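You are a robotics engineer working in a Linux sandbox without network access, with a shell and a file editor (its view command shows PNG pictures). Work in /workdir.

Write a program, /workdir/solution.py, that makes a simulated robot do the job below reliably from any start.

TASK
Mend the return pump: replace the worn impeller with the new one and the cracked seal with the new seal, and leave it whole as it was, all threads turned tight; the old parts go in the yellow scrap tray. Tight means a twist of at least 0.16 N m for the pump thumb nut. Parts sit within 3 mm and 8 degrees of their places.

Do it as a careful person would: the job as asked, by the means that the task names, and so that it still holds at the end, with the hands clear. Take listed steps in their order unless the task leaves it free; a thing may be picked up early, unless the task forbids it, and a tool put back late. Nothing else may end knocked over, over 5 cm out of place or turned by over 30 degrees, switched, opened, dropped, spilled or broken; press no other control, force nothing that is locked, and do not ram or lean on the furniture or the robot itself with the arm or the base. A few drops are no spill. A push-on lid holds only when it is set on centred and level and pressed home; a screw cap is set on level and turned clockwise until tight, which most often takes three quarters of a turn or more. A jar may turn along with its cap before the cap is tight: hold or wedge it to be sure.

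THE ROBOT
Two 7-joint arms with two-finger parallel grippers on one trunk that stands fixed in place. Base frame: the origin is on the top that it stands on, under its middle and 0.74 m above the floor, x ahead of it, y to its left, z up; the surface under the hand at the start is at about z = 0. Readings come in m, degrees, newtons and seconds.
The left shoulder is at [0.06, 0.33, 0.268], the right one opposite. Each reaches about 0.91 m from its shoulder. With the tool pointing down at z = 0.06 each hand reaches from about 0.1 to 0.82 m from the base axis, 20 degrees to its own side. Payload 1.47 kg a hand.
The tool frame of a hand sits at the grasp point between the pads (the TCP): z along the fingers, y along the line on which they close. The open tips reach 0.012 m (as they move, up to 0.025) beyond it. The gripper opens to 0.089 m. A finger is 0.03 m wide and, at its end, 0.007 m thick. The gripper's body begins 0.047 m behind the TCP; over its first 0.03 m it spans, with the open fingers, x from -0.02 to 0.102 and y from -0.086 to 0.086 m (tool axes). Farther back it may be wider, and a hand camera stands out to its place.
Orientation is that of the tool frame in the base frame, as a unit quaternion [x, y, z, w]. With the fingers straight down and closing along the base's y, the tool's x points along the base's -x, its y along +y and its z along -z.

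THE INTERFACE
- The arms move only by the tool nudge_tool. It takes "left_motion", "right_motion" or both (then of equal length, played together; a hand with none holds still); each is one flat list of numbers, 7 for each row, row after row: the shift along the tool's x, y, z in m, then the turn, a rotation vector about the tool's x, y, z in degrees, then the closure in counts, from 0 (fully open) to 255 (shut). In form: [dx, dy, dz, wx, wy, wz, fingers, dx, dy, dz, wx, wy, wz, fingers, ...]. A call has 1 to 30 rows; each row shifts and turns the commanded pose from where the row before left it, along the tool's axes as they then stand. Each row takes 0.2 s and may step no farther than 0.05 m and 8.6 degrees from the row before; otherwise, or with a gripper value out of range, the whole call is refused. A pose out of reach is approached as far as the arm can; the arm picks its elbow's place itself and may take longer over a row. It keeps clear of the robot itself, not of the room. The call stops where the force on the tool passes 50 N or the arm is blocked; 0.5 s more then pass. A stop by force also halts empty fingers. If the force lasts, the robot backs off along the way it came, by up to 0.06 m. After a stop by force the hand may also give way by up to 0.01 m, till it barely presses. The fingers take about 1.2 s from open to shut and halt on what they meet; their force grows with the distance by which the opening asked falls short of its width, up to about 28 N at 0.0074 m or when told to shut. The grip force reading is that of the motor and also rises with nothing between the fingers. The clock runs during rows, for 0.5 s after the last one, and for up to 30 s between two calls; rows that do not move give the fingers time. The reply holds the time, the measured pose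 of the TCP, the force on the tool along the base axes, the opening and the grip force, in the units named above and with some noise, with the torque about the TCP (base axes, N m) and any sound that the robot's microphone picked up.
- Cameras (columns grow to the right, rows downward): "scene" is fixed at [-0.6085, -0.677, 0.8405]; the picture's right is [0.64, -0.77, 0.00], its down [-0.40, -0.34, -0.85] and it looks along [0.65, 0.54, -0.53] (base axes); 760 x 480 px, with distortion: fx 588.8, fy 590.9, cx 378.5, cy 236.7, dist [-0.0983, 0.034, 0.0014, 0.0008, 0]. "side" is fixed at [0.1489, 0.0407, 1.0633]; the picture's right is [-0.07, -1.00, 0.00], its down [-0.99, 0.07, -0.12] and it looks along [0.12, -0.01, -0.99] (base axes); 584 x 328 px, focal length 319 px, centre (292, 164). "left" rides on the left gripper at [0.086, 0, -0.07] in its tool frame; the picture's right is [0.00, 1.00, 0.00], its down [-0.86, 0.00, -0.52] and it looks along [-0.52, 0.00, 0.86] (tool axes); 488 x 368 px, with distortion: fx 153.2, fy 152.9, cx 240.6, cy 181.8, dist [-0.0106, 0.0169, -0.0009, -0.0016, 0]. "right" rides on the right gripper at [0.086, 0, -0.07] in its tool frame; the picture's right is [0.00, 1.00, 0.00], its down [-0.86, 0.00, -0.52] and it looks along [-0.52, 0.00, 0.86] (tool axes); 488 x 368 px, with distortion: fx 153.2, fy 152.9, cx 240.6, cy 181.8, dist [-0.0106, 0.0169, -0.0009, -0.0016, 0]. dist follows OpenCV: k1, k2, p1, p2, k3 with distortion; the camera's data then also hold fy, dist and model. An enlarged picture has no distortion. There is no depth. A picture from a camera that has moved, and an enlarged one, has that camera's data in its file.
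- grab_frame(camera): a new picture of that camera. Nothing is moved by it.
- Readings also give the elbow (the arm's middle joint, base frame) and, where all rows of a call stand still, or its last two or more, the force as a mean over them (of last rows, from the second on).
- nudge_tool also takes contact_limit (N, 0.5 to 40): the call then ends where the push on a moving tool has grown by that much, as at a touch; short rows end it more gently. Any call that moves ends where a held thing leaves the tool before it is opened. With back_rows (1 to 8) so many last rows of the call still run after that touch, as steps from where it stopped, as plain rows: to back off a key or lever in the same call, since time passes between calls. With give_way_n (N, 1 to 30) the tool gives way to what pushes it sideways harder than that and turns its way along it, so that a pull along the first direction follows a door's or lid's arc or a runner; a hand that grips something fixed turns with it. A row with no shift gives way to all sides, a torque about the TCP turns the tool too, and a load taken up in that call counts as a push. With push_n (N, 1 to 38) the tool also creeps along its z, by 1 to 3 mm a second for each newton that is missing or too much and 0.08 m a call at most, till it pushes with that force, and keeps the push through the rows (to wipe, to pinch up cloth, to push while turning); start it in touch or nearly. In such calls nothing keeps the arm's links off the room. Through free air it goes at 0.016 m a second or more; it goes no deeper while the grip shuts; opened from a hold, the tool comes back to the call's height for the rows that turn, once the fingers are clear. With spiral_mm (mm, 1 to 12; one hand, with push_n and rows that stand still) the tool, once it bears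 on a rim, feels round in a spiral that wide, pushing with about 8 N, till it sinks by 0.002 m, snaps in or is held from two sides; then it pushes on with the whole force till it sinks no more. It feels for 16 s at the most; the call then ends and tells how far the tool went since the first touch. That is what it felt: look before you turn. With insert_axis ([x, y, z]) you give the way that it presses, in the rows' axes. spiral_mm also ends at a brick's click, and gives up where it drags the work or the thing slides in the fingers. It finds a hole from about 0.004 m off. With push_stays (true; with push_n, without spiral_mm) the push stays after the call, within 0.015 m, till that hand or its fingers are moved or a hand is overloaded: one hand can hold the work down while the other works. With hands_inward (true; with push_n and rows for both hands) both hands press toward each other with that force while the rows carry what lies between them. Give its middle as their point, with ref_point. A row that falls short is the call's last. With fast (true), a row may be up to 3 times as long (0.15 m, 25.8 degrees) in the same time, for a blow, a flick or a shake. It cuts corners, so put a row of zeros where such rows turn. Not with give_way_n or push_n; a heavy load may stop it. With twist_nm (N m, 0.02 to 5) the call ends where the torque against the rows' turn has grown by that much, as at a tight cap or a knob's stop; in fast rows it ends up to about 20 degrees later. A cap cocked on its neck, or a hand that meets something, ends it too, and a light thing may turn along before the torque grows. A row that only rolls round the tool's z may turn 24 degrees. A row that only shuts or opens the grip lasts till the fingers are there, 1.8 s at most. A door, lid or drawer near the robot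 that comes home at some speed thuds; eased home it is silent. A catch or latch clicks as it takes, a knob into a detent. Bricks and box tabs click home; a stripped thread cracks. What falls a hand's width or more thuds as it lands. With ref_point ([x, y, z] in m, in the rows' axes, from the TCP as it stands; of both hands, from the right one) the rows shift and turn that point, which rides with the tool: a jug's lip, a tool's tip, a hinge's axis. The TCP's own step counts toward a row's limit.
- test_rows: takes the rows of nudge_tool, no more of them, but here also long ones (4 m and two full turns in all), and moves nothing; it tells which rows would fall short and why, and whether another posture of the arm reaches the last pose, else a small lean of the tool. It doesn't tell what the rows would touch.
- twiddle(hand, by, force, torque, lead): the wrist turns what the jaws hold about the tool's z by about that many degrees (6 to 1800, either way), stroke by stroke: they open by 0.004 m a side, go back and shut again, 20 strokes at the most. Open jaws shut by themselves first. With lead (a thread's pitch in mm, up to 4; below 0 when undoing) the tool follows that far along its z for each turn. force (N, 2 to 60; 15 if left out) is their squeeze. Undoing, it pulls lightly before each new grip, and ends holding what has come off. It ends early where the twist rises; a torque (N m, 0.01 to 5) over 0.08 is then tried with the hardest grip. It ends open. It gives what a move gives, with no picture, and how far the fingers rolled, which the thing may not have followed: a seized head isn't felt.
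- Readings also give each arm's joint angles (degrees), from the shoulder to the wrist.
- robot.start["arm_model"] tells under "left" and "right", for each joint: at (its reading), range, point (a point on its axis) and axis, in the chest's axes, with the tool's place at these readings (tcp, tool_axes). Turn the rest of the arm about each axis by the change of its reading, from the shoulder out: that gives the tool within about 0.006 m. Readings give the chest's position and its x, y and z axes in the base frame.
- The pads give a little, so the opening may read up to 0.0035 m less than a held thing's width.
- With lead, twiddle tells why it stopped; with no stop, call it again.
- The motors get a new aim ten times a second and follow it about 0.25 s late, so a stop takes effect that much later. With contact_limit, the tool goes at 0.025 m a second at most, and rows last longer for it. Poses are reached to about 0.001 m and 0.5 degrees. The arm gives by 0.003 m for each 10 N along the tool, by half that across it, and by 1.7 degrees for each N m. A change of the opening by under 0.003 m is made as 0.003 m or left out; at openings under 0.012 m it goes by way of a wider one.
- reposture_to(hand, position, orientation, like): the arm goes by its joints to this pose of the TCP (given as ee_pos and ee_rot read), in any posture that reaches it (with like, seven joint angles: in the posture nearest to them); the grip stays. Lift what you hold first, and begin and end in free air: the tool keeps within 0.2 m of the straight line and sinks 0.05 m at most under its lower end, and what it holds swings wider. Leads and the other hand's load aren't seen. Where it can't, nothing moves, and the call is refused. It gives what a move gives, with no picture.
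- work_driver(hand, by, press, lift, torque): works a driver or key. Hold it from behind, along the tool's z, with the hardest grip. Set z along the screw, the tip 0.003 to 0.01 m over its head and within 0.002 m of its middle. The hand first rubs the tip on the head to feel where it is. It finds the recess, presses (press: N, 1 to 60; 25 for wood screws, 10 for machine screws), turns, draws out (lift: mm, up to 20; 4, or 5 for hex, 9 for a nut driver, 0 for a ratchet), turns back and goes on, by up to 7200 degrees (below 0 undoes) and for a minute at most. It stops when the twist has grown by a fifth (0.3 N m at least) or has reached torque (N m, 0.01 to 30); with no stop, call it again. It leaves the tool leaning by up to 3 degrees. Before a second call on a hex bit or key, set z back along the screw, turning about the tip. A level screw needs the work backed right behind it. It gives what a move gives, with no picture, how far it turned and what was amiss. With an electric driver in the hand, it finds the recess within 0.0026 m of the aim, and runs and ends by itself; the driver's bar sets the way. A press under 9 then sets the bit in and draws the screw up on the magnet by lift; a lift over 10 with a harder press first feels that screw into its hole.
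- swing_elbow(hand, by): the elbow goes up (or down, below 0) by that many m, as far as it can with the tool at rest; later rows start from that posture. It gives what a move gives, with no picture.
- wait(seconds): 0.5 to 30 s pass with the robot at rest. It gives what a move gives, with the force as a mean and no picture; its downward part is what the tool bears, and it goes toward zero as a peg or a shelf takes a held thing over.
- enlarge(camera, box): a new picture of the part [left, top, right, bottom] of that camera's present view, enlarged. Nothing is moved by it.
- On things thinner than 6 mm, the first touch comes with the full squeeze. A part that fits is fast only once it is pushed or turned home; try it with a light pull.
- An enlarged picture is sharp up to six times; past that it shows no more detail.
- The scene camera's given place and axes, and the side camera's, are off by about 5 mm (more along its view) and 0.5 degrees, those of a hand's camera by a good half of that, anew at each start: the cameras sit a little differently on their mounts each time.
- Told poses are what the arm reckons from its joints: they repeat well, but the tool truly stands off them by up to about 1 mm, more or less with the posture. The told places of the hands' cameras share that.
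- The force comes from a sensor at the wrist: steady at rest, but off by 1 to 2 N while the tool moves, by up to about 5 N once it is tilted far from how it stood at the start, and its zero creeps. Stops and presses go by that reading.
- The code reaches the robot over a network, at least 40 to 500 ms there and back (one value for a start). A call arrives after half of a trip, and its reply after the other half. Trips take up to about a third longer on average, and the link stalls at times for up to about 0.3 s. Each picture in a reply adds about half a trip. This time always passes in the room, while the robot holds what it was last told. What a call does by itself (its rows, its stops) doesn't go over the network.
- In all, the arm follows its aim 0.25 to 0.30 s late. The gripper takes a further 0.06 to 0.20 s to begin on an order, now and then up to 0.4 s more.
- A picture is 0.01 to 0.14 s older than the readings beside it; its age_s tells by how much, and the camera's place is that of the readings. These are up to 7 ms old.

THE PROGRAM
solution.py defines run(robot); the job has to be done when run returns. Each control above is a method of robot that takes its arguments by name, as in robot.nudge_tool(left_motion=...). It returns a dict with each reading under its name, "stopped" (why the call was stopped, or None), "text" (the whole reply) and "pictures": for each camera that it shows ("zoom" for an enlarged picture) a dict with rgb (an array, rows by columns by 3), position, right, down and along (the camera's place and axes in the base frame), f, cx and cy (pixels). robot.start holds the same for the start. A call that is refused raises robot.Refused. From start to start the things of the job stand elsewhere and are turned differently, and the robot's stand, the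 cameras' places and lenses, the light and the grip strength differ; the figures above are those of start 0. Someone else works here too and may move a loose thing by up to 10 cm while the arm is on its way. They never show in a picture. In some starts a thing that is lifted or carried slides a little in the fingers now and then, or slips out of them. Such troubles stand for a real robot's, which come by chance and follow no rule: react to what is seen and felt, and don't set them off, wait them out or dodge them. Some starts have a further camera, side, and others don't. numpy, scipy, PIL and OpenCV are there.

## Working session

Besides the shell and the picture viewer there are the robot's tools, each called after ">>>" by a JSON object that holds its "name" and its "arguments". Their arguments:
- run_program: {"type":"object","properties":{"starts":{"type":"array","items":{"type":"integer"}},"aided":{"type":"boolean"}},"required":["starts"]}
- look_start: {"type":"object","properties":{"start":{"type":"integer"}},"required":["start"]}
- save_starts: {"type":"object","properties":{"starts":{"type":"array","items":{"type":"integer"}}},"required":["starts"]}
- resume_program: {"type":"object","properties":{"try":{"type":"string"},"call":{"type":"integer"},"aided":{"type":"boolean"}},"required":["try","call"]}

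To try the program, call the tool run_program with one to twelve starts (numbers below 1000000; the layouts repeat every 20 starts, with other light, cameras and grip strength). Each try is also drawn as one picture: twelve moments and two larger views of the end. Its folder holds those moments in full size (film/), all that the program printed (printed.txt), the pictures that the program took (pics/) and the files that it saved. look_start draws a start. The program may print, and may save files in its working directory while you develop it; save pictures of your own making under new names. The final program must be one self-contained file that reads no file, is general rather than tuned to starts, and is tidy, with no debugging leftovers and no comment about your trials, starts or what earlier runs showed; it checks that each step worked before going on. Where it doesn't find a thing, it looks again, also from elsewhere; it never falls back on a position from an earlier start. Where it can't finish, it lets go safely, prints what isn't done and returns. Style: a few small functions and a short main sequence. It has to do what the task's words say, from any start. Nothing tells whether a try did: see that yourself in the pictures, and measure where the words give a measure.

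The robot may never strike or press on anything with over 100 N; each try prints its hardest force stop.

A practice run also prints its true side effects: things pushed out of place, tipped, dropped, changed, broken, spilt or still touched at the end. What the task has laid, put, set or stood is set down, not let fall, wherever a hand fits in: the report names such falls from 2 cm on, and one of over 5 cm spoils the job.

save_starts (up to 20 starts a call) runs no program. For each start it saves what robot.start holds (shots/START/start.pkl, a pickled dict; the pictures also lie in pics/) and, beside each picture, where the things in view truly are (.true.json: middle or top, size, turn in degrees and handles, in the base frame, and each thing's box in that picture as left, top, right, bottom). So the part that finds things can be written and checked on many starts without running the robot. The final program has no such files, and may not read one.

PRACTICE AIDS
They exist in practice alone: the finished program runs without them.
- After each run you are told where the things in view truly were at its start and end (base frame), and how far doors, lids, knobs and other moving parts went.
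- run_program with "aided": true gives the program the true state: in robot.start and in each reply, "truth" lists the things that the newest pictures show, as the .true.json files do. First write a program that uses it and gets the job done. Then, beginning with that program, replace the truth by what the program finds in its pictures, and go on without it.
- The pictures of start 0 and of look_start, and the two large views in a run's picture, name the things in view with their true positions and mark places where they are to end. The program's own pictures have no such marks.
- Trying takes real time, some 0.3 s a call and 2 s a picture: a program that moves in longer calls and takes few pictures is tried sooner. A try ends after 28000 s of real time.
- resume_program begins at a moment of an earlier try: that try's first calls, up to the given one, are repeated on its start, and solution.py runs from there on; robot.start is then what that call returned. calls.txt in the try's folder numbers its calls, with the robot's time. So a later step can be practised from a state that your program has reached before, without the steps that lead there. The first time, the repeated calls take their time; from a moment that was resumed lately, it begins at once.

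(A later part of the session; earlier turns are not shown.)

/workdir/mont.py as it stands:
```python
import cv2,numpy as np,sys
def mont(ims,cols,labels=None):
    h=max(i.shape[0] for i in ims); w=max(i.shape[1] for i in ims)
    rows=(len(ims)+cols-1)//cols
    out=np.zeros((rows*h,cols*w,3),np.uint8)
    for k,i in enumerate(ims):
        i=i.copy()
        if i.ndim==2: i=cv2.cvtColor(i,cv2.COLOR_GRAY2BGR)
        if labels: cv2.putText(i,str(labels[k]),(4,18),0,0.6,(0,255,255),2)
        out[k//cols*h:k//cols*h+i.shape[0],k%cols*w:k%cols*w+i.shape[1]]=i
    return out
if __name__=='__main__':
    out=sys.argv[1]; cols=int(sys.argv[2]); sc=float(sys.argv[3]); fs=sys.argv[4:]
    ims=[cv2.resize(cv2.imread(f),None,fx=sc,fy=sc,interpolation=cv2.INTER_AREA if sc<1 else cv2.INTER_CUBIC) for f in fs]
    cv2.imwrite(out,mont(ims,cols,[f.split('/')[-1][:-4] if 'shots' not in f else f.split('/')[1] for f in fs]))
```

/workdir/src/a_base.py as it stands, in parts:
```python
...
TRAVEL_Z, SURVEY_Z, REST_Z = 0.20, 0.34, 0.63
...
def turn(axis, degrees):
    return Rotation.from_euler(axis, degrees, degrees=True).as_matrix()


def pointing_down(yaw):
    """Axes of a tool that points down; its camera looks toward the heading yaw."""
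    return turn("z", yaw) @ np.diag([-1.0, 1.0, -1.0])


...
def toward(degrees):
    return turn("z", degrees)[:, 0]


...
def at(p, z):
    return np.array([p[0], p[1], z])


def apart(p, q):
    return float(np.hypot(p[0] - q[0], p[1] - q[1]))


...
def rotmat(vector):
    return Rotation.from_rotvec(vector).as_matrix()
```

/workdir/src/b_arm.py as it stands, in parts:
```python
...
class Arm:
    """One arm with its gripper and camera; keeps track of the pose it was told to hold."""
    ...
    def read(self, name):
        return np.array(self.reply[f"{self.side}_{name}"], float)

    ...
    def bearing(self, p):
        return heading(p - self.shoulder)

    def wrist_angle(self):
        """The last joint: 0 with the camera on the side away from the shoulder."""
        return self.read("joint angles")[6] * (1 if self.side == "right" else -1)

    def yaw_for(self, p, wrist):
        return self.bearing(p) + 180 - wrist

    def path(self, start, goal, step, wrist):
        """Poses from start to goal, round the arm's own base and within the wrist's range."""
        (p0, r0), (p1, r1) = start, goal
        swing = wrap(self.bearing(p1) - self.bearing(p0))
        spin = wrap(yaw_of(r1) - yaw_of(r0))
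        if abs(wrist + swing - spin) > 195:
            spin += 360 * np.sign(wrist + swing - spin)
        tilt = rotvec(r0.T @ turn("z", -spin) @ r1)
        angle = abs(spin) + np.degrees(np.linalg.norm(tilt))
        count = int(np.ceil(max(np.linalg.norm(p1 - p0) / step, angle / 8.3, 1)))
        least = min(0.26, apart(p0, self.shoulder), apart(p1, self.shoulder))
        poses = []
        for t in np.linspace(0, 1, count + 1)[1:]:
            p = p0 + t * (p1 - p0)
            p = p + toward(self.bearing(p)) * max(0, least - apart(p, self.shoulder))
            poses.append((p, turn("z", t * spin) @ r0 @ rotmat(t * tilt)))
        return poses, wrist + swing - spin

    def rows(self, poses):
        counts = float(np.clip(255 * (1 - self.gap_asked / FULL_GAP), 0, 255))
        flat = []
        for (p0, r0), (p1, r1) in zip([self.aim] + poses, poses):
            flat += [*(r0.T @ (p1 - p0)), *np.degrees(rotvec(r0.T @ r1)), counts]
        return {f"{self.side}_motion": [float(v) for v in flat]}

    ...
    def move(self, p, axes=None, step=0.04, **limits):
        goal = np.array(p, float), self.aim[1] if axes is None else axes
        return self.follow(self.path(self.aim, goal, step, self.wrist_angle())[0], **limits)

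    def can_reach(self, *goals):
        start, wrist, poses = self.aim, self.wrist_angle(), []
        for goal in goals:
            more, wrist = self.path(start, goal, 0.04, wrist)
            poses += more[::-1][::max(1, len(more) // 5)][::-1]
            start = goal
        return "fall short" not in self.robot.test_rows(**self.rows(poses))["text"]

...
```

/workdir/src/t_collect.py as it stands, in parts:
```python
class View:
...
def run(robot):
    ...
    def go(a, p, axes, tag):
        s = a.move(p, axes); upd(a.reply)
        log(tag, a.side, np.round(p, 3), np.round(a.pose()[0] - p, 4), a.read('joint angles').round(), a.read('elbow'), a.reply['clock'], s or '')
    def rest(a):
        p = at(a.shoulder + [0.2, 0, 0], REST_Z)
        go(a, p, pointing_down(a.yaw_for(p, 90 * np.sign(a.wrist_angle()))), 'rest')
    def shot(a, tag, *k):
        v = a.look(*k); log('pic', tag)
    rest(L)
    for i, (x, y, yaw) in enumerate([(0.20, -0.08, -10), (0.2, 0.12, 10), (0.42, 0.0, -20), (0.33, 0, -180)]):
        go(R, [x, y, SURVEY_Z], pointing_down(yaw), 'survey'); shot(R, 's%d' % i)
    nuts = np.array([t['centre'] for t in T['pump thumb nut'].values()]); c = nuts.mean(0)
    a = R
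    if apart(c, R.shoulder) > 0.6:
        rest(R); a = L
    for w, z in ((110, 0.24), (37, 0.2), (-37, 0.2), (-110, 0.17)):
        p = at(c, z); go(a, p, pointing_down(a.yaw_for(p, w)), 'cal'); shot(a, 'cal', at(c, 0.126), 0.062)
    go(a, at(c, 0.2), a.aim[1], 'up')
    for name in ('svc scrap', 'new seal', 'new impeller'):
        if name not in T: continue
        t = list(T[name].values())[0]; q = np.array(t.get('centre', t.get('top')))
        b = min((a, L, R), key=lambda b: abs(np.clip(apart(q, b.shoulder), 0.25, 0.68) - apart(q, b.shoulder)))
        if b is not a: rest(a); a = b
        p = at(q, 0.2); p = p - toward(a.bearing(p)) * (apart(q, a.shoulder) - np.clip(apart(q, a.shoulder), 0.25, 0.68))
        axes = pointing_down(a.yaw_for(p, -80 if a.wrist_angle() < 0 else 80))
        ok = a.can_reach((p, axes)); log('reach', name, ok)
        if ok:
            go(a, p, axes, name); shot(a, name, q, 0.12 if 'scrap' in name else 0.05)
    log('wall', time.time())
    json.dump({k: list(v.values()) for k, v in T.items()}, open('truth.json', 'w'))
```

```bash
cd /workdir; ls runs | tail -4; for d in $(ls -d runs/* | tail -4); do echo $d; grep -v '^pic' $d/log.txt | tr -s ' ' | cut -c1-200; done
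```

```text
020_start0
020_start13
020_start2
020_start6
runs/020_start0
wall 1798663635.4063027
rest left [0.26 0.33 0.63] [-0.0009 0.0004 0.0006] [ 10. -17. -5. 57. -2. 140. -86.] [0.024 0.3411 0.563 ] 3.0 
survey right [ 0.2 -0.08 0.34] [0.0001 0.0006 0.0001] [ 77. -38. -11. 131. -7. 87. -101.] [ 0.038 -0.469 0.53 ] 5.1 
survey right [0.2 0.12 0.34] [ 0.0006 0. -0.0004] [ 83. -1. -10. 100. -0. 82. -117.] [ 0.0749 -0.2861 0.5619] 7.0 
survey right [0.42 0. 0.34] [ 0.001 -0.0006 0.0002] [ 65. 2. -23. 96. 1. 82. -119.] [ 0.1039 -0.2851 0.559 ] 9.1 
survey right [0.33 0. 0.34] [-0.0002 0.0005 -0.0002] [ 67. -10. -14. 110. -3. 81. 53.] [ 0.071 -0.3379 0.5649] 13.7 
cal right [ 0.21 -0.03 0.24] [ 0.0001 0.0001 -0.0007] [ 65. -27. -1. 141. -1. 66. 111.] [ 0.0251 -0.408 0.5531] 15.6 
cal right [ 0.21 -0.03 0.2 ] [0. 0.0002 0. ] [ 77. -25. -13. 145. -6. 59. 42.] [ 0.055 -0.4089 0.5551] 18.1 
cal right [ 0.21 -0.03 0.2 ] [0.0004 0.0002 0.0003] [ 92. -28. -26. 145. -14. 60. -26.] [ 0.0859 -0.423 0.5501] 20.6 
cal right [ 0.21 -0.03 0.17] [0.0001 0.0005 0.0001] [107. -29. -41. 148. -22. 57. -92.] [ 0.1241 -0.4229 0.5438] 23.1 
up right [ 0.21 -0.03 0.2 ] [-0.0003 0.0003 0.0007] [107. -32. -39. 145. -22. 63. -90.] [ 0.128 -0.4369 0.537 ] 23.9 
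reach svc scrap False
reach new seal True
new seal right [ 0.308 -0.358 0.2 ] [-0. -0.0004 -0.0001] [ 44. -61. -41. 156. -36. 80. -45.] [-0.0869 -0.5209 0.4429] 27.2 
reach new impeller True
new impeller right [ 0.27 -0.054 0.2 ] [-0.0003 0.0006 0.0001] [ 94. -28. -37. 143. -19. 62. -64.] [ 0.0981 -0.428 0.5471] 29.8 
wall 1798663656.7036283
runs/020_start13
wall 1798663635.044395
rest left [0.26 0.33 0.63] [-0.0004 -0.0002 0.0005] [ 15. -17. -8. 56. -4. 141. -85.] [0.0271 0.3462 0.563 ] 3.0 
survey right [ 0.2 -0.08 0.34] [ 0.116 -0.0098 0.0282] [ 48. -24. -3. 117. -2. 87. -132.] [ 0.0149 -0.384 0.5568] 4.1 stopped in row 3 (right hand): the arm was blocked; the commanded pose is now the 
survey right [0.2 0.12 0.34] [ 0.0083 -0.0028 0.0058] [ 58. -2. 13. 100. 0. 82. -118.] [ 0.072 -0.289 0.563] 6.2 
survey right [0.42 0. 0.34] [ 0.0004 -0.0003 -0.0009] [ 43. 2. -0. 97. 0. 81. -118.] [ 0.1048 -0.289 0.559 ] 8.3 
survey right [0.33 0. 0.34] [ 0. -0.0002 -0.0012] [ 44. -10. 7. 110. 1. 80. 50.] [ 0.0553 -0.3271 0.5659] 12.9 
rest right [ 0.26 -0.33 0.63] [ 0.0315 0.1528 -0.132 ] [ 24. -28. 5. 97. 3. 111. 80.] [-0.024 -0.3631 0.5519] 15.9 stopped in row 8 (right hand): the arm was blocked (forearm on something outside); th
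cal left [0.57 0.09 0.24] [-0.0005 -0.0006 -0.0018] [ 25. 18. 1. 92. 0. 70. -110.] [0.1878 0.2707 0.5301] 19.3 
cal left [0.57 0.09 0.2 ] [-0.0011 0.0004 -0.0001] [ 31. 19. -7. 97. 2. 64. -39.] [0.1881 0.2601 0.5269] 21.8 
cal left [0.57 0.09 0.2 ] [-0.0007 0.0001 0.0002] [ 40. 20. -18. 97. 7. 64. 32.] [0.1818 0.2471 0.526 ] 24.2 
cal left [0.57 0.09 0.17] [-0.0011 0.0003 0.0006] [ 48. 22. -26. 100. 11. 60. 102.] [0.1817 0.2301 0.521 ] 26.7 
up left [0.57 0.09 0.2 ] [-0. 0.0004 0.0005] [ 48. 21. -27. 97. 10. 64. 103.] [0.1772 0.2359 0.525 ] 27.6 
reach svc scrap True
svc scrap left [0.702 0.104 0.2 ] [-0.0001 0.0007 0.0003] [ 29. 50. -20. 50. 15. 82. 74.] [0.2921 0.2231 0.42 ] 29.3 
reach new seal True
new seal left [ 0.359 -0.089 0.2 ] [-0.0002 0.0001 -0.0001] [ 63. 10. -9. 110. 2. 60. 79.] [0.1128 0.243 0.5482] 32.0 
reach new impeller True
new impeller left [ 0.456 -0.12 0.2 ] [ 0.0001 -0.0001 -0.0007] [ 57. 27. -10. 86. 5. 68. 77.] [0.1659 0.1851 0.506 ] 33.3 
wall 1798663658.768926
runs/020_start2
wall 1798663635.6601152
rest left [0.26 0.33 0.63] [0.0015 0. 0.0002] [ 10. -16. -5. 56. -2. 141. -87.] [0.0281 0.3402 0.5641] 3.8 
survey right [ 0.2 -0.08 0.34] [-0.0003 0.0006 0.0007] [ 55. -38. 4. 131. 2. 86. -112.] [-0.0209 -0.4401 0.532 ] 14.0 
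survey right [0.2 0.12 0.34] [ 0. -0.0009 0.0007] [ 60. -2. 12. 100. 0. 81. -117.] [ 0.0708 -0.2872 0.5618] 17.0 
survey right [0.42 0. 0.34] [0.0007 0.0008 0.0009] [ 44. 2. -2. 96. 0. 82. -118.] [ 0.107 -0.2868 0.559 ] 19.6 
survey right [0.33 0. 0.34] [0.0005 0.0003 0. ] [ 40. -10. 10. 109. 2. 81. 49.] [ 0.053 -0.324 0.566] 25.6 
cal right [ 0.11 -0.03 0.24] [ 0.0002 -0.0007 -0.0017] [ 51. -37. 25. 145. 16. 70. 95.] [-0.0451 -0.425 0.53 ] 28.1 
cal right [ 0.11 -0.03 0.2 ] [-0.0004 0.0006 0.0004] [ 67. -32. 12. 150. 7. 62. 30.] [ 0.0069 -0.4289 0.543 ] 31.1 
cal right [ 0.11 -0.03 0.2 ] [-0.0003 0.0005 0.0008] [ 82. -32. -2. 150. -1. 61. -36.] [ 0.047 -0.438 0.5451] 34.1 
cal right [ 0.11 -0.03 0.17] [-0.0002 0.0009 -0.0003] [ 97. -30. -16. 154. -9. 56. -102.] [ 0.0861 -0.43 0.5471] 37.1 
up right [ 0.11 -0.03 0.2 ] [-0.0006 -0.0003 -0.0001] [ 96. -33. -14. 150. -9. 62. -102.] [ 0.0859 -0.4432 0.542 ] 38.6 
reach svc scrap False
rest right [ 0.26 -0.33 0.63] [-0.0022 -0.0016 -0.0004] [ 59. -22. -26. 56. -15. 143. -67.] [ 0.045 -0.3989 0.557 ] 42.6 
reach new seal False
reach new impeller True
new impeller left [ 0.12 -0.129 0.2 ] [-0.002 0. 0.0003] [ 27. 1. 56. 121. -1. 59. -79.] [0.072 0.2749 0.56 ] 47.4 
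wall 1798663667.7149756
runs/020_start6
wall 1798663635.347632
rest left [0.26 0.33 0.63] [ 0.0003 0.001 -0.0006] [ 20. -18. -10. 57. -5. 140. -83.] [0.025 0.3521 0.5629] 3.2 
survey right [ 0.2 -0.08 0.34] [-0.0007 0. 0.0012] [ 54. -38. 5. 131. 3. 86. -112.] [-0.0239 -0.4391 0.532 ] 13.1 
survey right [0.2 0.12 0.34] [-0.0001 -0.0003 0.0011] [ 60. -2. 13. 100. 0. 81. -118.] [ 0.0711 -0.2871 0.562 ] 15.0 
survey right [0.42 0. 0.34] [ 0.0003 -0.0008 -0.001 ] [ 43. 2. -1. 96. 0. 82. -118.] [ 0.1059 -0.2881 0.559 ] 17.1 
survey right [0.33 0. 0.34] [ 0.0002 0.0001 -0.0008] [ 39. -10. 10. 110. 2. 80. 49.] [ 0.0519 -0.324 0.5659] 21.8 
cal right [ 0.21 -0.08 0.24] [-0.0004 -0.0009 -0.0001] [ 39. -39. 17. 147. 11. 71. 100.] [-0.0621 -0.408 0.5279] 23.9 
cal right [ 0.21 -0.08 0.2 ] [-0.0005 -0.0003 0.0004] [ 55. -34. 4. 152. 2. 62. 35.] [-0.013 -0.4289 0.539 ] 26.4 
cal right [ 0.21 -0.08 0.2 ] [-0.0008 -0.0003 0.0008] [ 72. -36. -12. 152. -8. 63. -30.] [ 0.0299 -0.455 0.5359] 28.9 
cal right [ 0.21 -0.08 0.17] [-0.0003 -0.0001 -0.0005] [ 87. -36. -27. 156. -18. 58. -95.] [ 0.076 -0.466 0.5331] 31.5 
up right [ 0.21 -0.08 0.2 ] [-0.0006 -0.0003 0.0002] [ 87. -38. -25. 152. -17. 64. -95.] [ 0.074 -0.4761 0.5271] 32.4 
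reach svc scrap True
svc scrap right [0.279 0.197 0.2 ] [ 0.0003 0.0003 -0.0001] [ 91. 23. -28. 94. 12. 66. -88.] [ 0.0831 -0.1722 0.5201] 34.8 
reach new seal True
new seal right [ 0.282 -0.445 0.2 ] [0.0012 0.0003 0.0001] [ 30. -66. -45. 155. -41. 84. -40.] [-0.1411 -0.489 0.419 ] 39.8 
reach new impeller True
new impeller right [ 0.363 -0.215 0.2 ] [-0.0006 -0.0014 0.0007] [ 73. -40. -46. 146. -30. 68. -54.] [ 0.0502 -0.4958 0.5151] 42.8 
wall 1798663664.2028334
```

```bash
cd /workdir/src; cat > t_reach.py <<'EOF'


def run(robot):
    import re
    f = open('log.txt', 'w')
    def log(*a): print(*a, file=f, flush=True)
    L, R = Arm(robot, 'left'), Arm(robot, 'right')
    def why(a, *goals):
        start, wrist, poses = a.aim, a.wrist_angle(), []
        for goal in goals:
            more, wrist = a.path(start, goal, 0.04, wrist)
            poses += more[::-1][::max(1, len(more) // 5)][::-1]; start = goal
        t = robot.test_rows(**a.rows(poses))['text']
        if 'fall short' not in t: return '   ok  '
        m = re.search(r'row \d+: (.*?); short by ([\d.]+)', t)
        k = 'O' if 'other arm' in m[1] else 'B' if 'body' in m[1] else 'J' if 'joint' in m[1] else 'S' if 'itself' in m[1] else '?'
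        if k == '?': log(t)
        return '%s%.3f ' % (k, float(m[2]))
    def rest(a, az):
        s = 1 if a.side == 'left' else -1
        p = at(a.shoulder + 0.22 * toward(az * s), 0.62)
        st = a.move(p, pointing_down(a.yaw_for(p, 90 * np.sign(a.wrist_angle()))))
        log('REST', a.side, az, a.read('joint angles').round(), a.read('elbow'), st or '')
    for idle, a, targets in ((L, R, [(0.188, 0.192, 0.06), (0.214, 0.275, 0.05), (0.19, 0.31, 0.05), (0.26, 0.34, 0.05), (0.21, 0.218, 0.14), (0.11, 0.018, 0.14), (0.11, -0.078, 0.14)]),
                             (R, L, [(0.204, -0.33, 0.04), (0.16, -0.26, 0.064), (0.14, -0.22, 0.04), (0.082, -0.178, 0.064), (0.057, -0.09, 0.064), (0.12, -0.129, 0.064), (0.2, -0.28, 0.064)])):
        rest(idle, 30)
        p = np.array([0.25, 0, 0.2]); a.move(p, pointing_down(a.yaw_for(p, 0)))
        for az in (-30, 0, 40, 80):
            rest(idle, az)
            for t in targets:
                t = np.array(t)
                log('  ', t, *[why(a, (at(t, 0.2), pointing_down(a.yaw_for(t, w))), (t, pointing_down(a.yaw_for(t, w)))) for w in (-135, -90, -45, 0, 45, 90, 135)])
        rest(a, 30)
EOF
cat a_base.py b_arm.py t_reach.py > ../solution.py
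```

```text
(no output)
```

>>> {"name": "run_program", "arguments": {"starts": [3]}}

```text
start 3: the program crashed; ended at 52 s after 205 calls; force stops 0; side effects: none; picture: runs/021_start3/film.png
truly, at the start (base frame, m): new seal middle [0.331, -0.176, 0.02], turned -94.0 degrees; new impeller middle [0.195, -0.223, 0.026], turned 57.0 degrees; pump cover middle [0.197, 0.07, 0.108], turned -90.0 degrees; pump thumb nut middle [0.21, 0.118, 0.118], turned -90.0 degrees; pump thumb nut middle [0.21, 0.022, 0.118], turned -90.0 degrees; svc scrap top [0.393, 0.332, 0.004], turned -100.0 degrees; pump leaflet middle [0.584, -0.003, 0.133], turned -102.0 degrees; spares board middle [0.333, -0.136, 0.016], turned -94.0 degrees; yellow scrap tray middle [0.393, 0.332, 0.015], turned -100.0 degrees
truly, at the end (base frame, m): new seal middle [0.331, -0.176, 0.02], turned -94.0 degrees; new impeller middle [0.195, -0.223, 0.026], turned 57.0 degrees; pump cover middle [0.197, 0.07, 0.108], turned -90.0 degrees; pump thumb nut middle [0.21, 0.118, 0.118], turned -90.0 degrees; pump thumb nut middle [0.21, 0.022, 0.118], turned -90.0 degrees; svc scrap top [0.393, 0.332, 0.004], turned -100.0 degrees
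Traceback (most recent call last):
  File "solution.py", line 187, in run
    p = np.array([0.25, 0, 0.2]); a.move(p, pointing_down(a.yaw_for(p, 0)))
                                  ~~~~~~^^^^^^^^^^^^^^^^^^^^^^^^^^^^^^^^^^^
  File "solution.py", line 135, in move
    return self.follow(self.path(self.aim, goal, step, self.wrist_angle())[0], **limits)
           ~~~~~~~~~~~^^^^^^^^^^^^^^^^^^^^^^^^^^^^^^^^^^^^^^^^^^^^^^^^^^^^^^^^^^^^^^^^^^
  File "solution.py", line 122, in follow
    self.reply = self.robot.nudge_tool(**self.rows(part), **limits)
                 ~~~~~~~~~~~~~~~~~~~~~^^^^^^^^^^^^^^^^^^^^^^^^^^^^^
Refused: row 5 steps farther than a row can; nothing moved
```

```bash
cd /workdir; cut -c1-250 runs/021*/log.txt
```

```text
REST left 30 [ 33. -22. -29.  58. -16. 140. -67.] [0.016  0.389  0.5559] 
REST left -30 [ 50. -17. -10.  60.  -5. 137. -84.] [0.043  0.3641 0.5629] 
   [0.188 0.192 0.06 ]    ok      ok      ok      ok      ok      ok      ok  
   [0.214 0.275 0.05 ]    ok   O0.036     ok      ok      ok      ok      ok  
   [0.19 0.31 0.05]    ok   O0.042     ok   O0.015     ok   O0.038     ok  
   [0.26 0.34 0.05]    ok      ok      ok      ok      ok      ok      ok  
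   [0.21  0.218 0.14 ]    ok      ok      ok      ok      ok      ok      ok  
   [0.11  0.018 0.14 ]    ok      ok      ok      ok      ok      ok      ok  
   [ 0.11  -0.078  0.14 ]    ok      ok      ok      ok      ok      ok      ok  
REST left 0 [ 43. -19. -22.  59. -10. 138. -76.] [0.0381 0.3779 0.561 ] 
   [0.188 0.192 0.06 ]    ok      ok      ok      ok      ok      ok      ok  
   [0.214 0.275 0.05 ]    ok   O0.033     ok      ok      ok      ok      ok  
   [0.19 0.31 0.05]    ok   O0.040     ok   O0.011     ok   O0.037     ok  
   [0.26 0.34 0.05]    ok      ok      ok      ok      ok      ok      ok  
   [0.21  0.218 0.14 ]    ok      ok      ok      ok      ok      ok      ok  
   [0.11  0.018 0.14 ]    ok      ok      ok      ok      ok      ok      ok  
   [ 0.11  -0.078  0.14 ]    ok      ok      ok      ok      ok      ok      ok  
REST left 40 [ 30. -24. -31.  58. -19. 141. -64.] [0.007  0.391  0.5539] 
   [0.188 0.192 0.06 ]    ok      ok      ok      ok      ok      ok      ok  
   [0.214 0.275 0.05 ]    ok   O0.028     ok      ok      ok      ok      ok  
   [0.19 0.31 0.05] O0.029  O0.035     ok   O0.006     ok      ok      ok  
   [0.26 0.34 0.05]    ok      ok      ok      ok      ok      ok      ok  
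   [0.21  0.218 0.14 ]    ok      ok      ok      ok      ok      ok      ok  
   [0.11  0.018 0.14 ]    ok      ok      ok      ok      ok      ok      ok  
   [ 0.11  -0.078  0.14 ]    ok      ok      ok      ok      ok      ok      ok  
REST left 80 [ 13. -30. -32.  56. -29. 146. -51.] [-0.0371  0.382   0.5439] 
   [0.188 0.192 0.06 ]    ok   O0.022     ok      ok      ok      ok      ok  
   [0.214 0.275 0.05 ]    ok   O0.018     ok      ok      ok      ok      ok  
   [0.19 0.31 0.05] O0.033  O0.028     ok   O0.004     ok      ok      ok  
   [0.26 0.34 0.05]    ok      ok      ok      ok      ok      ok      ok  
   [0.21  0.218 0.14 ]    ok      ok      ok      ok      ok      ok      ok  
   [0.11  0.018 0.14 ]    ok      ok      ok      ok      ok      ok      ok  
   [ 0.11  -0.078  0.14 ]    ok      ok      ok      ok      ok      ok      ok  
REST right 30 [ 32. -22. -29.  58. -16. 140. -68.] [ 0.0189 -0.3861  0.5571] 
REST right 30 [ 32. -22. -28.  59. -17. 140. -68.] [ 0.014  -0.3871  0.557 ] 
```

```bash
cd /workdir; ls runs/020_start0/pics; cat runs/020_start0/pics/003_zoom.json | head -c 700; python3 mont.py v/a.png 4 0.9 $(ls runs/020_start0/pics/*zoom.png | head -8) $(ls runs/020_start13/pics/*zoom.png | head -4)  $(ls runs/020_start2/pics/*zoom.png | head -4)
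```

```text
000_left.json
000_left.png
000_right.json
000_right.png
000_scene.json
000_scene.png
000_side.json
000_side.png
004_zoom.json
004_zoom.png
006_zoom.json
006_zoom.png
008_zoom.json
008_zoom.png
011_zoom.json
011_zoom.png
013_zoom.json
013_zoom.png
015_zoom.json
015_zoom.png
018_zoom.json
018_zoom.png
020_zoom.json
020_zoom.png
026_zoom.json
026_zoom.png
029_zoom.json
029_zoom.pngcat: runs/020_start0/pics/003_zoom.json: No such file or directory
```

View /workdir/v/a.png

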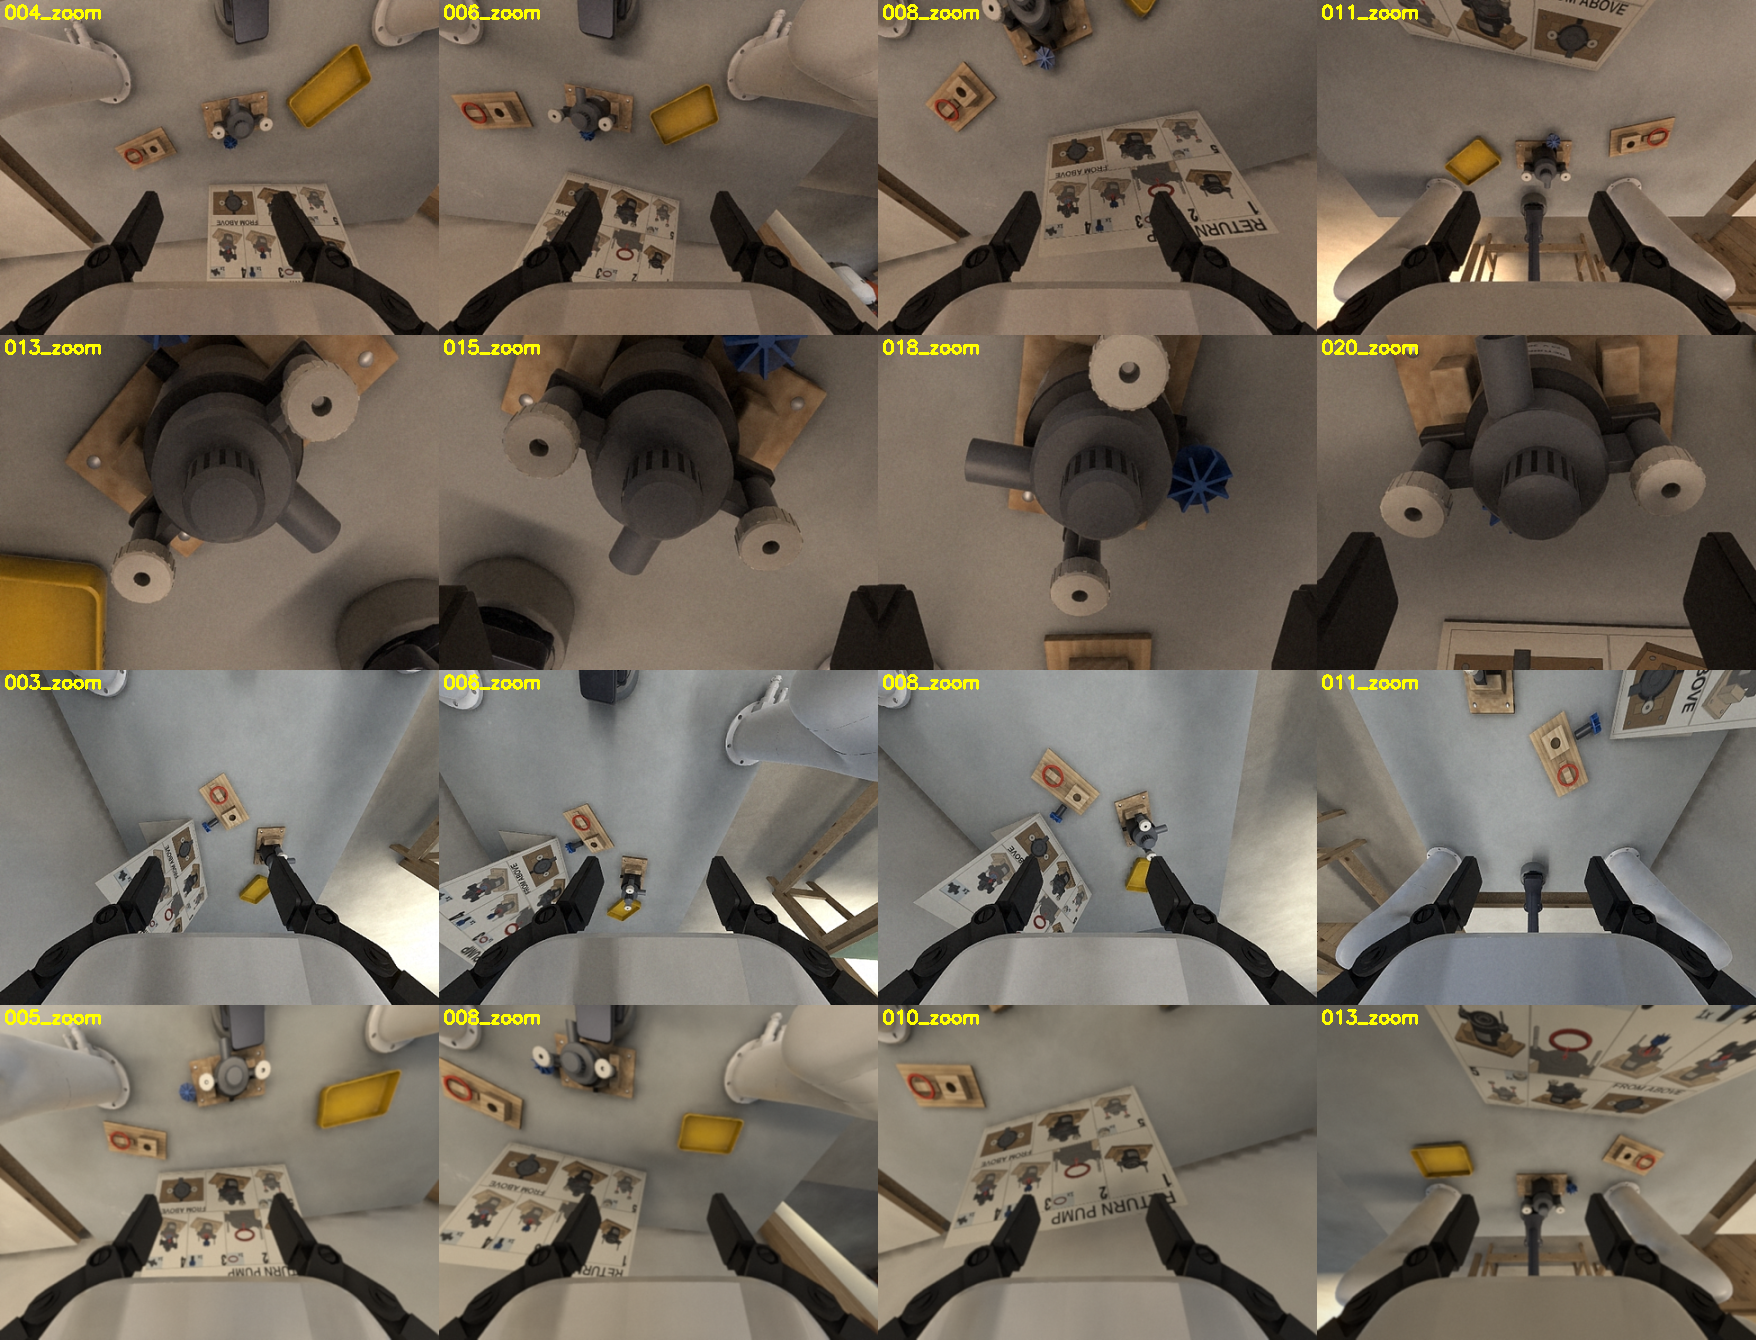

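```bash
cd /workdir/src; python3 - <<'EOF'
s=open('b_arm.py').read()
old=s[s.index("        count = int(np.ceil(max(np.linalg.norm(p1 - p0)"):s.index("    def rows(self")]
new='''        least = min(0.26, apart(p0, self.shoulder), apart(p1, self.shoulder))
        line = [p + toward(self.bearing(p)) * max(0, least - apart(p, self.shoulder))
                for p in np.linspace(p0, p1, 41)]
        length = np.r_[0, np.cumsum(np.linalg.norm(np.diff(line, axis=0), axis=1) + 1e-9)]
        count = int(np.ceil(max(length[-1] / step, angle / 8.3, 1)))
        poses = [(np.array([np.interp(t * length[-1], length, c) for c in np.transpose(line)]),
                  turn("z", t * spin) @ r0 @ rotmat(t * tilt))
                 for t in np.linspace(0, 1, count + 1)[1:]]
        return poses, wrist + swing - spin

'''
s=s.replace(old,new); open('b_arm.py','w').write(s)
s=open('t_collect.py').read()
s=s.replace('''        p = at(a.shoulder + [0.2, 0, 0], REST_Z)
        go(a, p, pointing_down(a.yaw_for(p, 90 * np.sign(a.wrist_angle()))), 'rest')''','''        p = at(a.shoulder + 0.48 * toward(-25 * np.sign(a.shoulder[1])), 0.85)
        go(a, p, pointing_down(a.yaw_for(p, 0)) @ turn('y', 70), 'rest')''')
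s=s.replace('''    rest(L)
    for i, (x, y, yaw) in enumerate([(0.20, -0.08, -10), (0.2, 0.12, 10), (0.42, 0.0, -20), (0.33, 0, -180)]):
        go(R, [x, y, SURVEY_Z], pointing_down(yaw), 'survey'); shot(R, 's%d' % i)
''','''    rest(R)
    go(L, [0.2, -0.12, SURVEY_Z], pointing_down(-10), 'survey'); shot(L, 's')
    rest(L)
    for i, (x, y, yaw) in enumerate([(0.36, 0, -180), (0.42, 0.0, -20), (0.2, 0.12, 10)]):
        go(R, [x, y, SURVEY_Z], pointing_down(yaw), 'survey'); shot(R, 's%d' % i)
''')
s=s.replace("for w, z in ((110, 0.24), (37, 0.2), (-37, 0.2), (-110, 0.17)):","for w, z in ((-110, 0.34), (-37, 0.2), (37, 0.2), (110, 0.2), (-110, 0.17)):")
s=s.replace("at(c, 0.126), 0.062)","at(c, 0.126), 0.07)")
s=s.replace('''        axes = pointing_down(a.yaw_for(p, -80 if a.wrist_angle() < 0 else 80))
        ok = a.can_reach((p, axes)); log('reach', name, ok)''','''        for w in (-45, 45, 0, 90, -90, 135):
            axes = pointing_down(a.yaw_for(p, w))
            ok = a.can_reach((p, axes)); log('reach', name, w, ok)
            if ok: break''')
open('t_collect.py','w').write(s)
EOF
cat a_base.py b_arm.py t_collect.py > ../solution.py
```

```text
(no output)
```

>>> {"name": "run_program", "arguments": {"starts": [0,1,2,3,4,5,6,7,8,9,13,33], "aided": true}}

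```text
start 0: the program ran to its end; ended at 51 s after 30 calls; force stops 0; side effects: none; picture: runs/022_start0/film.png
truly, at the start (base frame, m): new seal middle [0.273, -0.354, 0.02], turned -78.0 degrees; new impeller middle [0.27, -0.054, 0.026], turned -58.0 degrees; pump cover middle [0.197, -0.03, 0.108], turned -90.0 degrees; pump thumb nut middle [0.21, 0.018, 0.118], turned -90.0 degrees; pump thumb nut middle [0.21, -0.078, 0.118], turned -90.0 degrees; svc scrap top [0.188, 0.192, 0.004], turned -54.0 degrees; pump leaflet middle [0.561, 0.042, 0.133], turned -99.0 degrees; spares board middle [0.264, -0.315, 0.016], turned -78.0 degrees
truly, at the end (base frame, m): new seal middle [0.273, -0.354, 0.02], turned -78.0 degrees; new impeller middle [0.27, -0.054, 0.026], turned -58.0 degrees; pump cover middle [0.197, -0.03, 0.108], turned -90.0 degrees; pump thumb nut middle [0.21, 0.018, 0.118], turned -90.0 degrees; pump thumb nut middle [0.21, -0.078, 0.118], turned -90.0 degrees; svc scrap top [0.188, 0.192, 0.004], turned -54.0 degrees; spares board middle [0.264, -0.315, 0.016], turned -78.0 degrees; pump leaflet middle [0.561, 0.042, 0.133], turned -99.0 degrees; yellow scrap tray middle [0.188, 0.192, 0.015], turned -54.0 degrees

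start 1: the program ran to its end; ended at 54 s after 30 calls; force stops 0; side effects: none; picture: runs/022_start1/film.png
truly, at the start (base frame, m): new seal middle [0.309, -0.259, 0.02], turned -97.0 degrees; new impeller middle [0.35, 0.09, 0.026], turned 89.0 degrees; pump cover middle [0.197, 0.07, 0.108], turned -90.0 degrees; pump thumb nut middle [0.21, 0.118, 0.118], turned -90.0 degrees; pump thumb nut middle [0.21, 0.022, 0.118], turned -90.0 degrees; svc scrap top [0.276, 0.318, 0.004], turned -128.0 degrees; pump leaflet middle [0.573, -0.006, 0.133], turned -95.0 degrees; yellow scrap tray middle [0.276, 0.318, 0.015], turned -128.0 degrees; spares board middle [0.313, -0.219, 0.016], turned -97.0 degrees
truly, at the end (base frame, m): new seal middle [0.309, -0.259, 0.02], turned -97.0 degrees; new impeller middle [0.35, 0.09, 0.026], turned 89.0 degrees; pump cover middle [0.197, 0.07, 0.108], turned -90.0 degrees; pump thumb nut middle [0.21, 0.118, 0.118], turned -90.0 degrees; pump thumb nut middle [0.21, 0.022, 0.118], turned -90.0 degrees; svc scrap top [0.276, 0.318, 0.004], turned -128.0 degrees; pump leaflet middle [0.573, -0.006, 0.133], turned -95.0 degrees; yellow scrap tray middle [0.276, 0.318, 0.015], turned -128.0 degrees; spares board middle [0.313, -0.219, 0.016], turned -97.0 degrees

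start 2: the program ran to its end; ended at 62 s after 39 calls; force stops 0; side effects: none; picture: runs/022_start2/film.png
truly, at the start (base frame, m): new seal middle [0.204, -0.356, 0.02], turned -111.0 degrees; new impeller middle [0.12, -0.129, 0.026], turned 124.0 degrees; pump cover middle [0.097, -0.03, 0.108], turned -90.0 degrees; pump thumb nut middle [0.11, 0.018, 0.118], turned -90.0 degrees; pump thumb nut middle [0.11, -0.078, 0.118], turned -90.0 degrees; svc scrap top [0.214, 0.275, 0.004], turned -87.0 degrees; pump leaflet middle [0.452, -0.098, 0.133], turned -96.0 degrees; spares board middle [0.218, -0.319, 0.016], turned -111.0 degrees
truly, at the end (base frame, m): new seal middle [0.204, -0.356, 0.02], turned -111.0 degrees; new impeller middle [0.12, -0.129, 0.026], turned 124.0 degrees; pump cover middle [0.097, -0.03, 0.108], turned -90.0 degrees; pump thumb nut middle [0.11, 0.018, 0.118], turned -90.0 degrees; pump thumb nut middle [0.11, -0.078, 0.118], turned -90.0 degrees; svc scrap top [0.214, 0.275, 0.004], turned -87.0 degrees

start 3: the program ran to its end; ended at 61 s after 31 calls; force stops 0; side effects: none; picture: runs/022_start3/film.png
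truly, at the start (base frame, m): new seal middle [0.331, -0.176, 0.02], turned -94.0 degrees; new impeller middle [0.195, -0.223, 0.026], turned 57.0 degrees; pump cover middle [0.197, 0.07, 0.108], turned -90.0 degrees; pump thumb nut middle [0.21, 0.118, 0.118], turned -90.0 degrees; pump thumb nut middle [0.21, 0.022, 0.118], turned -90.0 degrees; svc scrap top [0.393, 0.332, 0.004], turned -100.0 degrees; pump leaflet middle [0.584, -0.003, 0.133], turned -102.0 degrees; spares board middle [0.333, -0.136, 0.016], turned -94.0 degrees; yellow scrap tray middle [0.393, 0.332, 0.015], turned -100.0 degrees
truly, at the end (base frame, m): new seal middle [0.331, -0.176, 0.02], turned -94.0 degrees; new impeller middle [0.195, -0.223, 0.026], turned 57.0 degrees; pump cover middle [0.197, 0.07, 0.108], turned -90.0 degrees; pump thumb nut middle [0.21, 0.118, 0.118], turned -90.0 degrees; pump thumb nut middle [0.21, 0.022, 0.118], turned -90.0 degrees; svc scrap top [0.393, 0.332, 0.004], turned -100.0 degrees; spares board middle [0.333, -0.136, 0.016], turned -94.0 degrees

start 4: the program ran to its end; ended at 39 s after 38 calls; force stops 0; side effects: none; picture: runs/022_start4/film.png
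truly, at the start (base frame, m): new seal middle [0.189, -0.268, 0.02], turned -117.0 degrees; new impeller middle [0.236, 0.048, 0.026], turned 102.0 degrees; pump cover middle [0.147, 0.07, 0.108], turned -90.0 degrees; pump thumb nut middle [0.16, 0.118, 0.118], turned -90.0 degrees; pump thumb nut middle [0.16, 0.022, 0.118], turned -90.0 degrees; svc scrap top [0.221, 0.317, 0.004], turned -69.0 degrees; pump leaflet middle [0.476, 0.083, 0.133], turned -87.0 degrees; yellow scrap tray middle [0.221, 0.317, 0.015], turned -69.0 degrees
truly, at the end (base frame, m): new seal middle [0.189, -0.268, 0.02], turned -117.0 degrees; new impeller middle [0.236, 0.048, 0.026], turned 102.0 degrees; pump cover middle [0.147, 0.07, 0.108], turned -90.0 degrees; pump thumb nut middle [0.16, 0.118, 0.118], turned -90.0 degrees; pump thumb nut middle [0.16, 0.022, 0.118], turned -90.0 degrees; svc scrap top [0.221, 0.317, 0.004], turned -69.0 degrees; yellow scrap tray middle [0.221, 0.317, 0.015], turned -69.0 degrees; spares board middle [0.207, -0.232, 0.016], turned -117.0 degrees; pump leaflet middle [0.563, 0.105, 0.133], turned -85.0 degrees

start 5: the program ran to its end; ended at 63 s after 32 calls; force stops 0; side effects: none; picture: runs/022_start5/film.png
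truly, at the start (base frame, m): new seal middle [0.211, -0.133, 0.02], turned -64.0 degrees; new impeller middle [0.199, -0.278, 0.026], turned 124.0 degrees; pump cover middle [0.147, 0.12, 0.108], turned -90.0 degrees; pump thumb nut middle [0.16, 0.168, 0.118], turned -90.0 degrees; pump thumb nut middle [0.16, 0.072, 0.118], turned -90.0 degrees; svc scrap top [0.276, 0.325, 0.004], turned -101.0 degrees; yellow scrap tray middle [0.276, 0.325, 0.015], turned -101.0 degrees; pump leaflet middle [0.499, -0.001, 0.133], turned -100.0 degrees; spares board middle [0.193, -0.097, 0.016], turned -64.0 degrees
truly, at the end (base frame, m): new seal middle [0.211, -0.133, 0.02], turned -64.0 degrees; new impeller middle [0.199, -0.278, 0.026], turned 124.0 degrees; pump cover middle [0.147, 0.12, 0.108], turned -90.0 degrees; pump thumb nut middle [0.16, 0.168, 0.118], turned -90.0 degrees; pump thumb nut middle [0.16, 0.072, 0.118], turned -90.0 degrees; svc scrap top [0.276, 0.325, 0.004], turned -101.0 degrees; spares board middle [0.193, -0.097, 0.016], turned -64.0 degrees; pump leaflet middle [0.499, -0.001, 0.133], turned -100.0 degrees

start 6: the program ran to its end; ended at 57 s after 32 calls; force stops 0; side effects: none; picture: runs/022_start6/film.png
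truly, at the start (base frame, m): new seal middle [0.217, -0.411, 0.02], turned -108.0 degrees; new impeller middle [0.363, -0.215, 0.026], turned 171.0 degrees; pump cover middle [0.197, -0.08, 0.108], turned -90.0 degrees; pump thumb nut middle [0.21, -0.032, 0.118], turned -90.0 degrees; pump thumb nut middle [0.21, -0.128, 0.118], turned -90.0 degrees; svc scrap top [0.279, 0.197, 0.004], turned -70.0 degrees; pump leaflet middle [0.584, -0.142, 0.133], turned -87.0 degrees; yellow scrap tray middle [0.279, 0.197, 0.015], turned -70.0 degrees; spares board middle [0.229, -0.373, 0.016], turned -108.0 degrees
truly, at the end (base frame, m): new seal middle [0.217, -0.411, 0.02], turned -108.0 degrees; new impeller middle [0.363, -0.215, 0.026], turned 171.0 degrees; pump cover middle [0.197, -0.08, 0.108], turned -90.0 degrees; pump thumb nut middle [0.21, -0.032, 0.118], turned -90.0 degrees; pump thumb nut middle [0.21, -0.128, 0.118], turned -90.0 degrees; cracked seal middle [0.21, -0.08, 0.081], turned -90.0 degrees; svc scrap top [0.279, 0.197, 0.004], turned -70.0 degrees; pump leaflet middle [0.584, -0.142, 0.133], turned -87.0 degrees; spares board middle [0.229, -0.373, 0.016], turned -108.0 degrees

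start 7: the program ran to its end; ended at 60 s after 31 calls; force stops 0; side effects: none; picture: runs/022_start7/film.png
truly, at the start (base frame, m): new seal middle [0.284, -0.277, 0.02], turned -110.0 degrees; new impeller middle [0.319, 0.054, 0.026], turned -122.0 degrees; pump cover middle [0.197, 0.07, 0.108], turned -90.0 degrees; pump thumb nut middle [0.21, 0.118, 0.118], turned -90.0 degrees; pump thumb nut middle [0.21, 0.022, 0.118], turned -90.0 degrees; svc scrap top [0.375, 0.244, 0.004], turned -97.0 degrees; yellow scrap tray middle [0.375, 0.244, 0.015], turned -97.0 degrees; pump leaflet middle [0.589, -0.014, 0.133], turned -82.0 degrees; spares board middle [0.298, -0.24, 0.016], turned -110.0 degrees
truly, at the end (base frame, m): new seal middle [0.284, -0.277, 0.02], turned -110.0 degrees; new impeller middle [0.319, 0.054, 0.026], turned -122.0 degrees; pump cover middle [0.197, 0.07, 0.108], turned -90.0 degrees; pump thumb nut middle [0.21, 0.118, 0.118], turned -90.0 degrees; pump thumb nut middle [0.21, 0.022, 0.118], turned -90.0 degrees; svc scrap top [0.375, 0.244, 0.004], turned -97.0 degrees; yellow scrap tray middle [0.375, 0.244, 0.015], turned -97.0 degrees; pump leaflet middle [0.589, -0.014, 0.133], turned -82.0 degrees; spares board middle [0.298, -0.24, 0.016], turned -110.0 degrees

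start 8: the program ran to its end; ended at 74 s after 34 calls; force stops 0; side effects: none; picture: runs/022_start8/film.png
truly, at the start (base frame, m): new seal middle [0.265, -0.296, 0.02], turned -70.0 degrees; new impeller middle [0.275, -0.44, 0.026], turned 136.0 degrees; pump cover middle [0.147, -0.08, 0.108], turned -90.0 degrees; pump thumb nut middle [0.16, -0.032, 0.118], turned -90.0 degrees; pump thumb nut middle [0.16, -0.128, 0.118], turned -90.0 degrees; cracked seal middle [0.16, -0.08, 0.081], turned -90.0 degrees; svc scrap top [0.217, 0.097, 0.004], turned -102.0 degrees; pump leaflet middle [0.452, -0.002, 0.133], turned -85.0 degrees; spares board middle [0.251, -0.258, 0.016], turned -70.0 degrees; yellow scrap tray middle [0.217, 0.097, 0.015], turned -102.0 degrees
truly, at the end (base frame, m): new seal middle [0.265, -0.296, 0.02], turned -70.0 degrees; new impeller middle [0.275, -0.44, 0.026], turned 136.0 degrees; pump cover middle [0.147, -0.08, 0.108], turned -90.0 degrees; pump thumb nut middle [0.16, -0.032, 0.118], turned -90.0 degrees; pump thumb nut middle [0.16, -0.128, 0.118], turned -90.0 degrees; svc scrap top [0.217, 0.097, 0.004], turned -102.0 degrees; spares board middle [0.251, -0.258, 0.016], turned -70.0 degrees

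start 9: the program ran to its end; ended at 59 s after 31 calls; force stops 0; side effects: none; picture: runs/022_start9/film.png
truly, at the start (base frame, m): new seal middle [0.27, -0.22, 0.02], turned -90.0 degrees; new impeller middle [0.164, -0.138, 0.026], turned 73.0 degrees; pump cover middle [0.147, 0.07, 0.108], turned -90.0 degrees; pump thumb nut middle [0.16, 0.118, 0.118], turned -90.0 degrees; pump thumb nut middle [0.16, 0.022, 0.118], turned -90.0 degrees; svc scrap top [0.259, 0.341, 0.004], turned -130.0 degrees; pump leaflet middle [0.467, -0.06, 0.133], turned -82.0 degrees; yellow scrap tray middle [0.259, 0.341, 0.015], turned -130.0 degrees; spares board middle [0.27, -0.18, 0.016], turned -90.0 degrees
truly, at the end (base frame, m): new seal middle [0.27, -0.22, 0.02], turned -90.0 degrees; new impeller middle [0.164, -0.138, 0.026], turned 73.0 degrees; pump cover middle [0.147, 0.07, 0.108], turned -90.0 degrees; pump thumb nut middle [0.16, 0.118, 0.118], turned -90.0 degrees; pump thumb nut middle [0.16, 0.022, 0.118], turned -90.0 degrees; svc scrap top [0.259, 0.341, 0.004], turned -130.0 degrees; spares board middle [0.27, -0.18, 0.016], turned -90.0 degrees; pump leaflet middle [0.467, -0.06, 0.133], turned -82.0 degrees

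start 13: the program ran to its end; ended at 59 s after 31 calls; force stops 0; side effects: none; picture: runs/022_start13/film.png
truly, at the start (base frame, m): new seal middle [0.359, -0.089, 0.02], turned -151.0 degrees; new impeller middle [0.456, -0.12, 0.015], turned -131.0 degrees; pump cover middle [0.57, 0.103, 0.108], turned -180.0 degrees; pump thumb nut middle [0.618, 0.09, 0.118], turned -180.0 degrees; pump thumb nut middle [0.522, 0.09, 0.118], turned -180.0 degrees; svc scrap top [0.808, 0.067, 0.004], turned 149.0 degrees; spares board middle [0.394, -0.07, 0.016], turned -151.0 degrees; pump leaflet middle [0.651, -0.27, 0.133], turned -178.0 degrees
truly, at the end (base frame, m): new seal middle [0.359, -0.089, 0.02], turned -151.0 degrees; new impeller middle [0.456, -0.12, 0.015], turned -131.0 degrees; pump cover middle [0.57, 0.103, 0.108], turned -180.0 degrees; pump thumb nut middle [0.618, 0.09, 0.118], turned -180.0 degrees; pump thumb nut middle [0.522, 0.09, 0.118], turned -180.0 degrees; svc scrap top [0.808, 0.067, 0.004], turned 149.0 degrees; spares board middle [0.394, -0.07, 0.016], turned -151.0 degrees; pump leaflet middle [0.651, -0.27, 0.133], turned -178.0 degrees; yellow scrap tray middle [0.808, 0.067, 0.015], turned 149.0 degrees

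start 33: the program ran to its end; ended at 70 s after 31 calls; force stops 0; side effects: none; picture: runs/022_start33/film.png
truly, at the start (base frame, m): new seal middle [0.359, -0.09, 0.02], turned -151.0 degrees; new impeller middle [0.456, -0.121, 0.015], turned -131.0 degrees; pump cover middle [0.57, 0.103, 0.108], turned 180.0 degrees; pump thumb nut middle [0.618, 0.09, 0.118], turned 180.0 degrees; pump thumb nut middle [0.522, 0.09, 0.118], turned 180.0 degrees; cracked seal middle [0.57, 0.09, 0.081], turned 180.0 degrees; svc scrap top [0.808, 0.067, 0.004], turned 149.0 degrees; spares board middle [0.394, -0.07, 0.016], turned -151.0 degrees; pump leaflet middle [0.651, -0.27, 0.133], turned -178.0 degrees
truly, at the end (base frame, m): new seal middle [0.359, -0.09, 0.02], turned -151.0 degrees; new impeller middle [0.456, -0.121, 0.015], turned -131.0 degrees; pump cover middle [0.57, 0.103, 0.108], turned 180.0 degrees; pump thumb nut middle [0.618, 0.09, 0.118], turned 180.0 degrees; pump thumb nut middle [0.522, 0.09, 0.118], turned 180.0 degrees; cracked seal middle [0.57, 0.09, 0.081], turned 180.0 degrees; svc scrap top [0.808, 0.067, 0.004], turned 149.0 degrees; spares board middle [0.394, -0.07, 0.016], turned -151.0 degrees; pump leaflet middle [0.651, -0.27, 0.133], turned -178.0 degrees; yellow scrap tray middle [0.808, 0.067, 0.015], turned 149.0 degrees
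```

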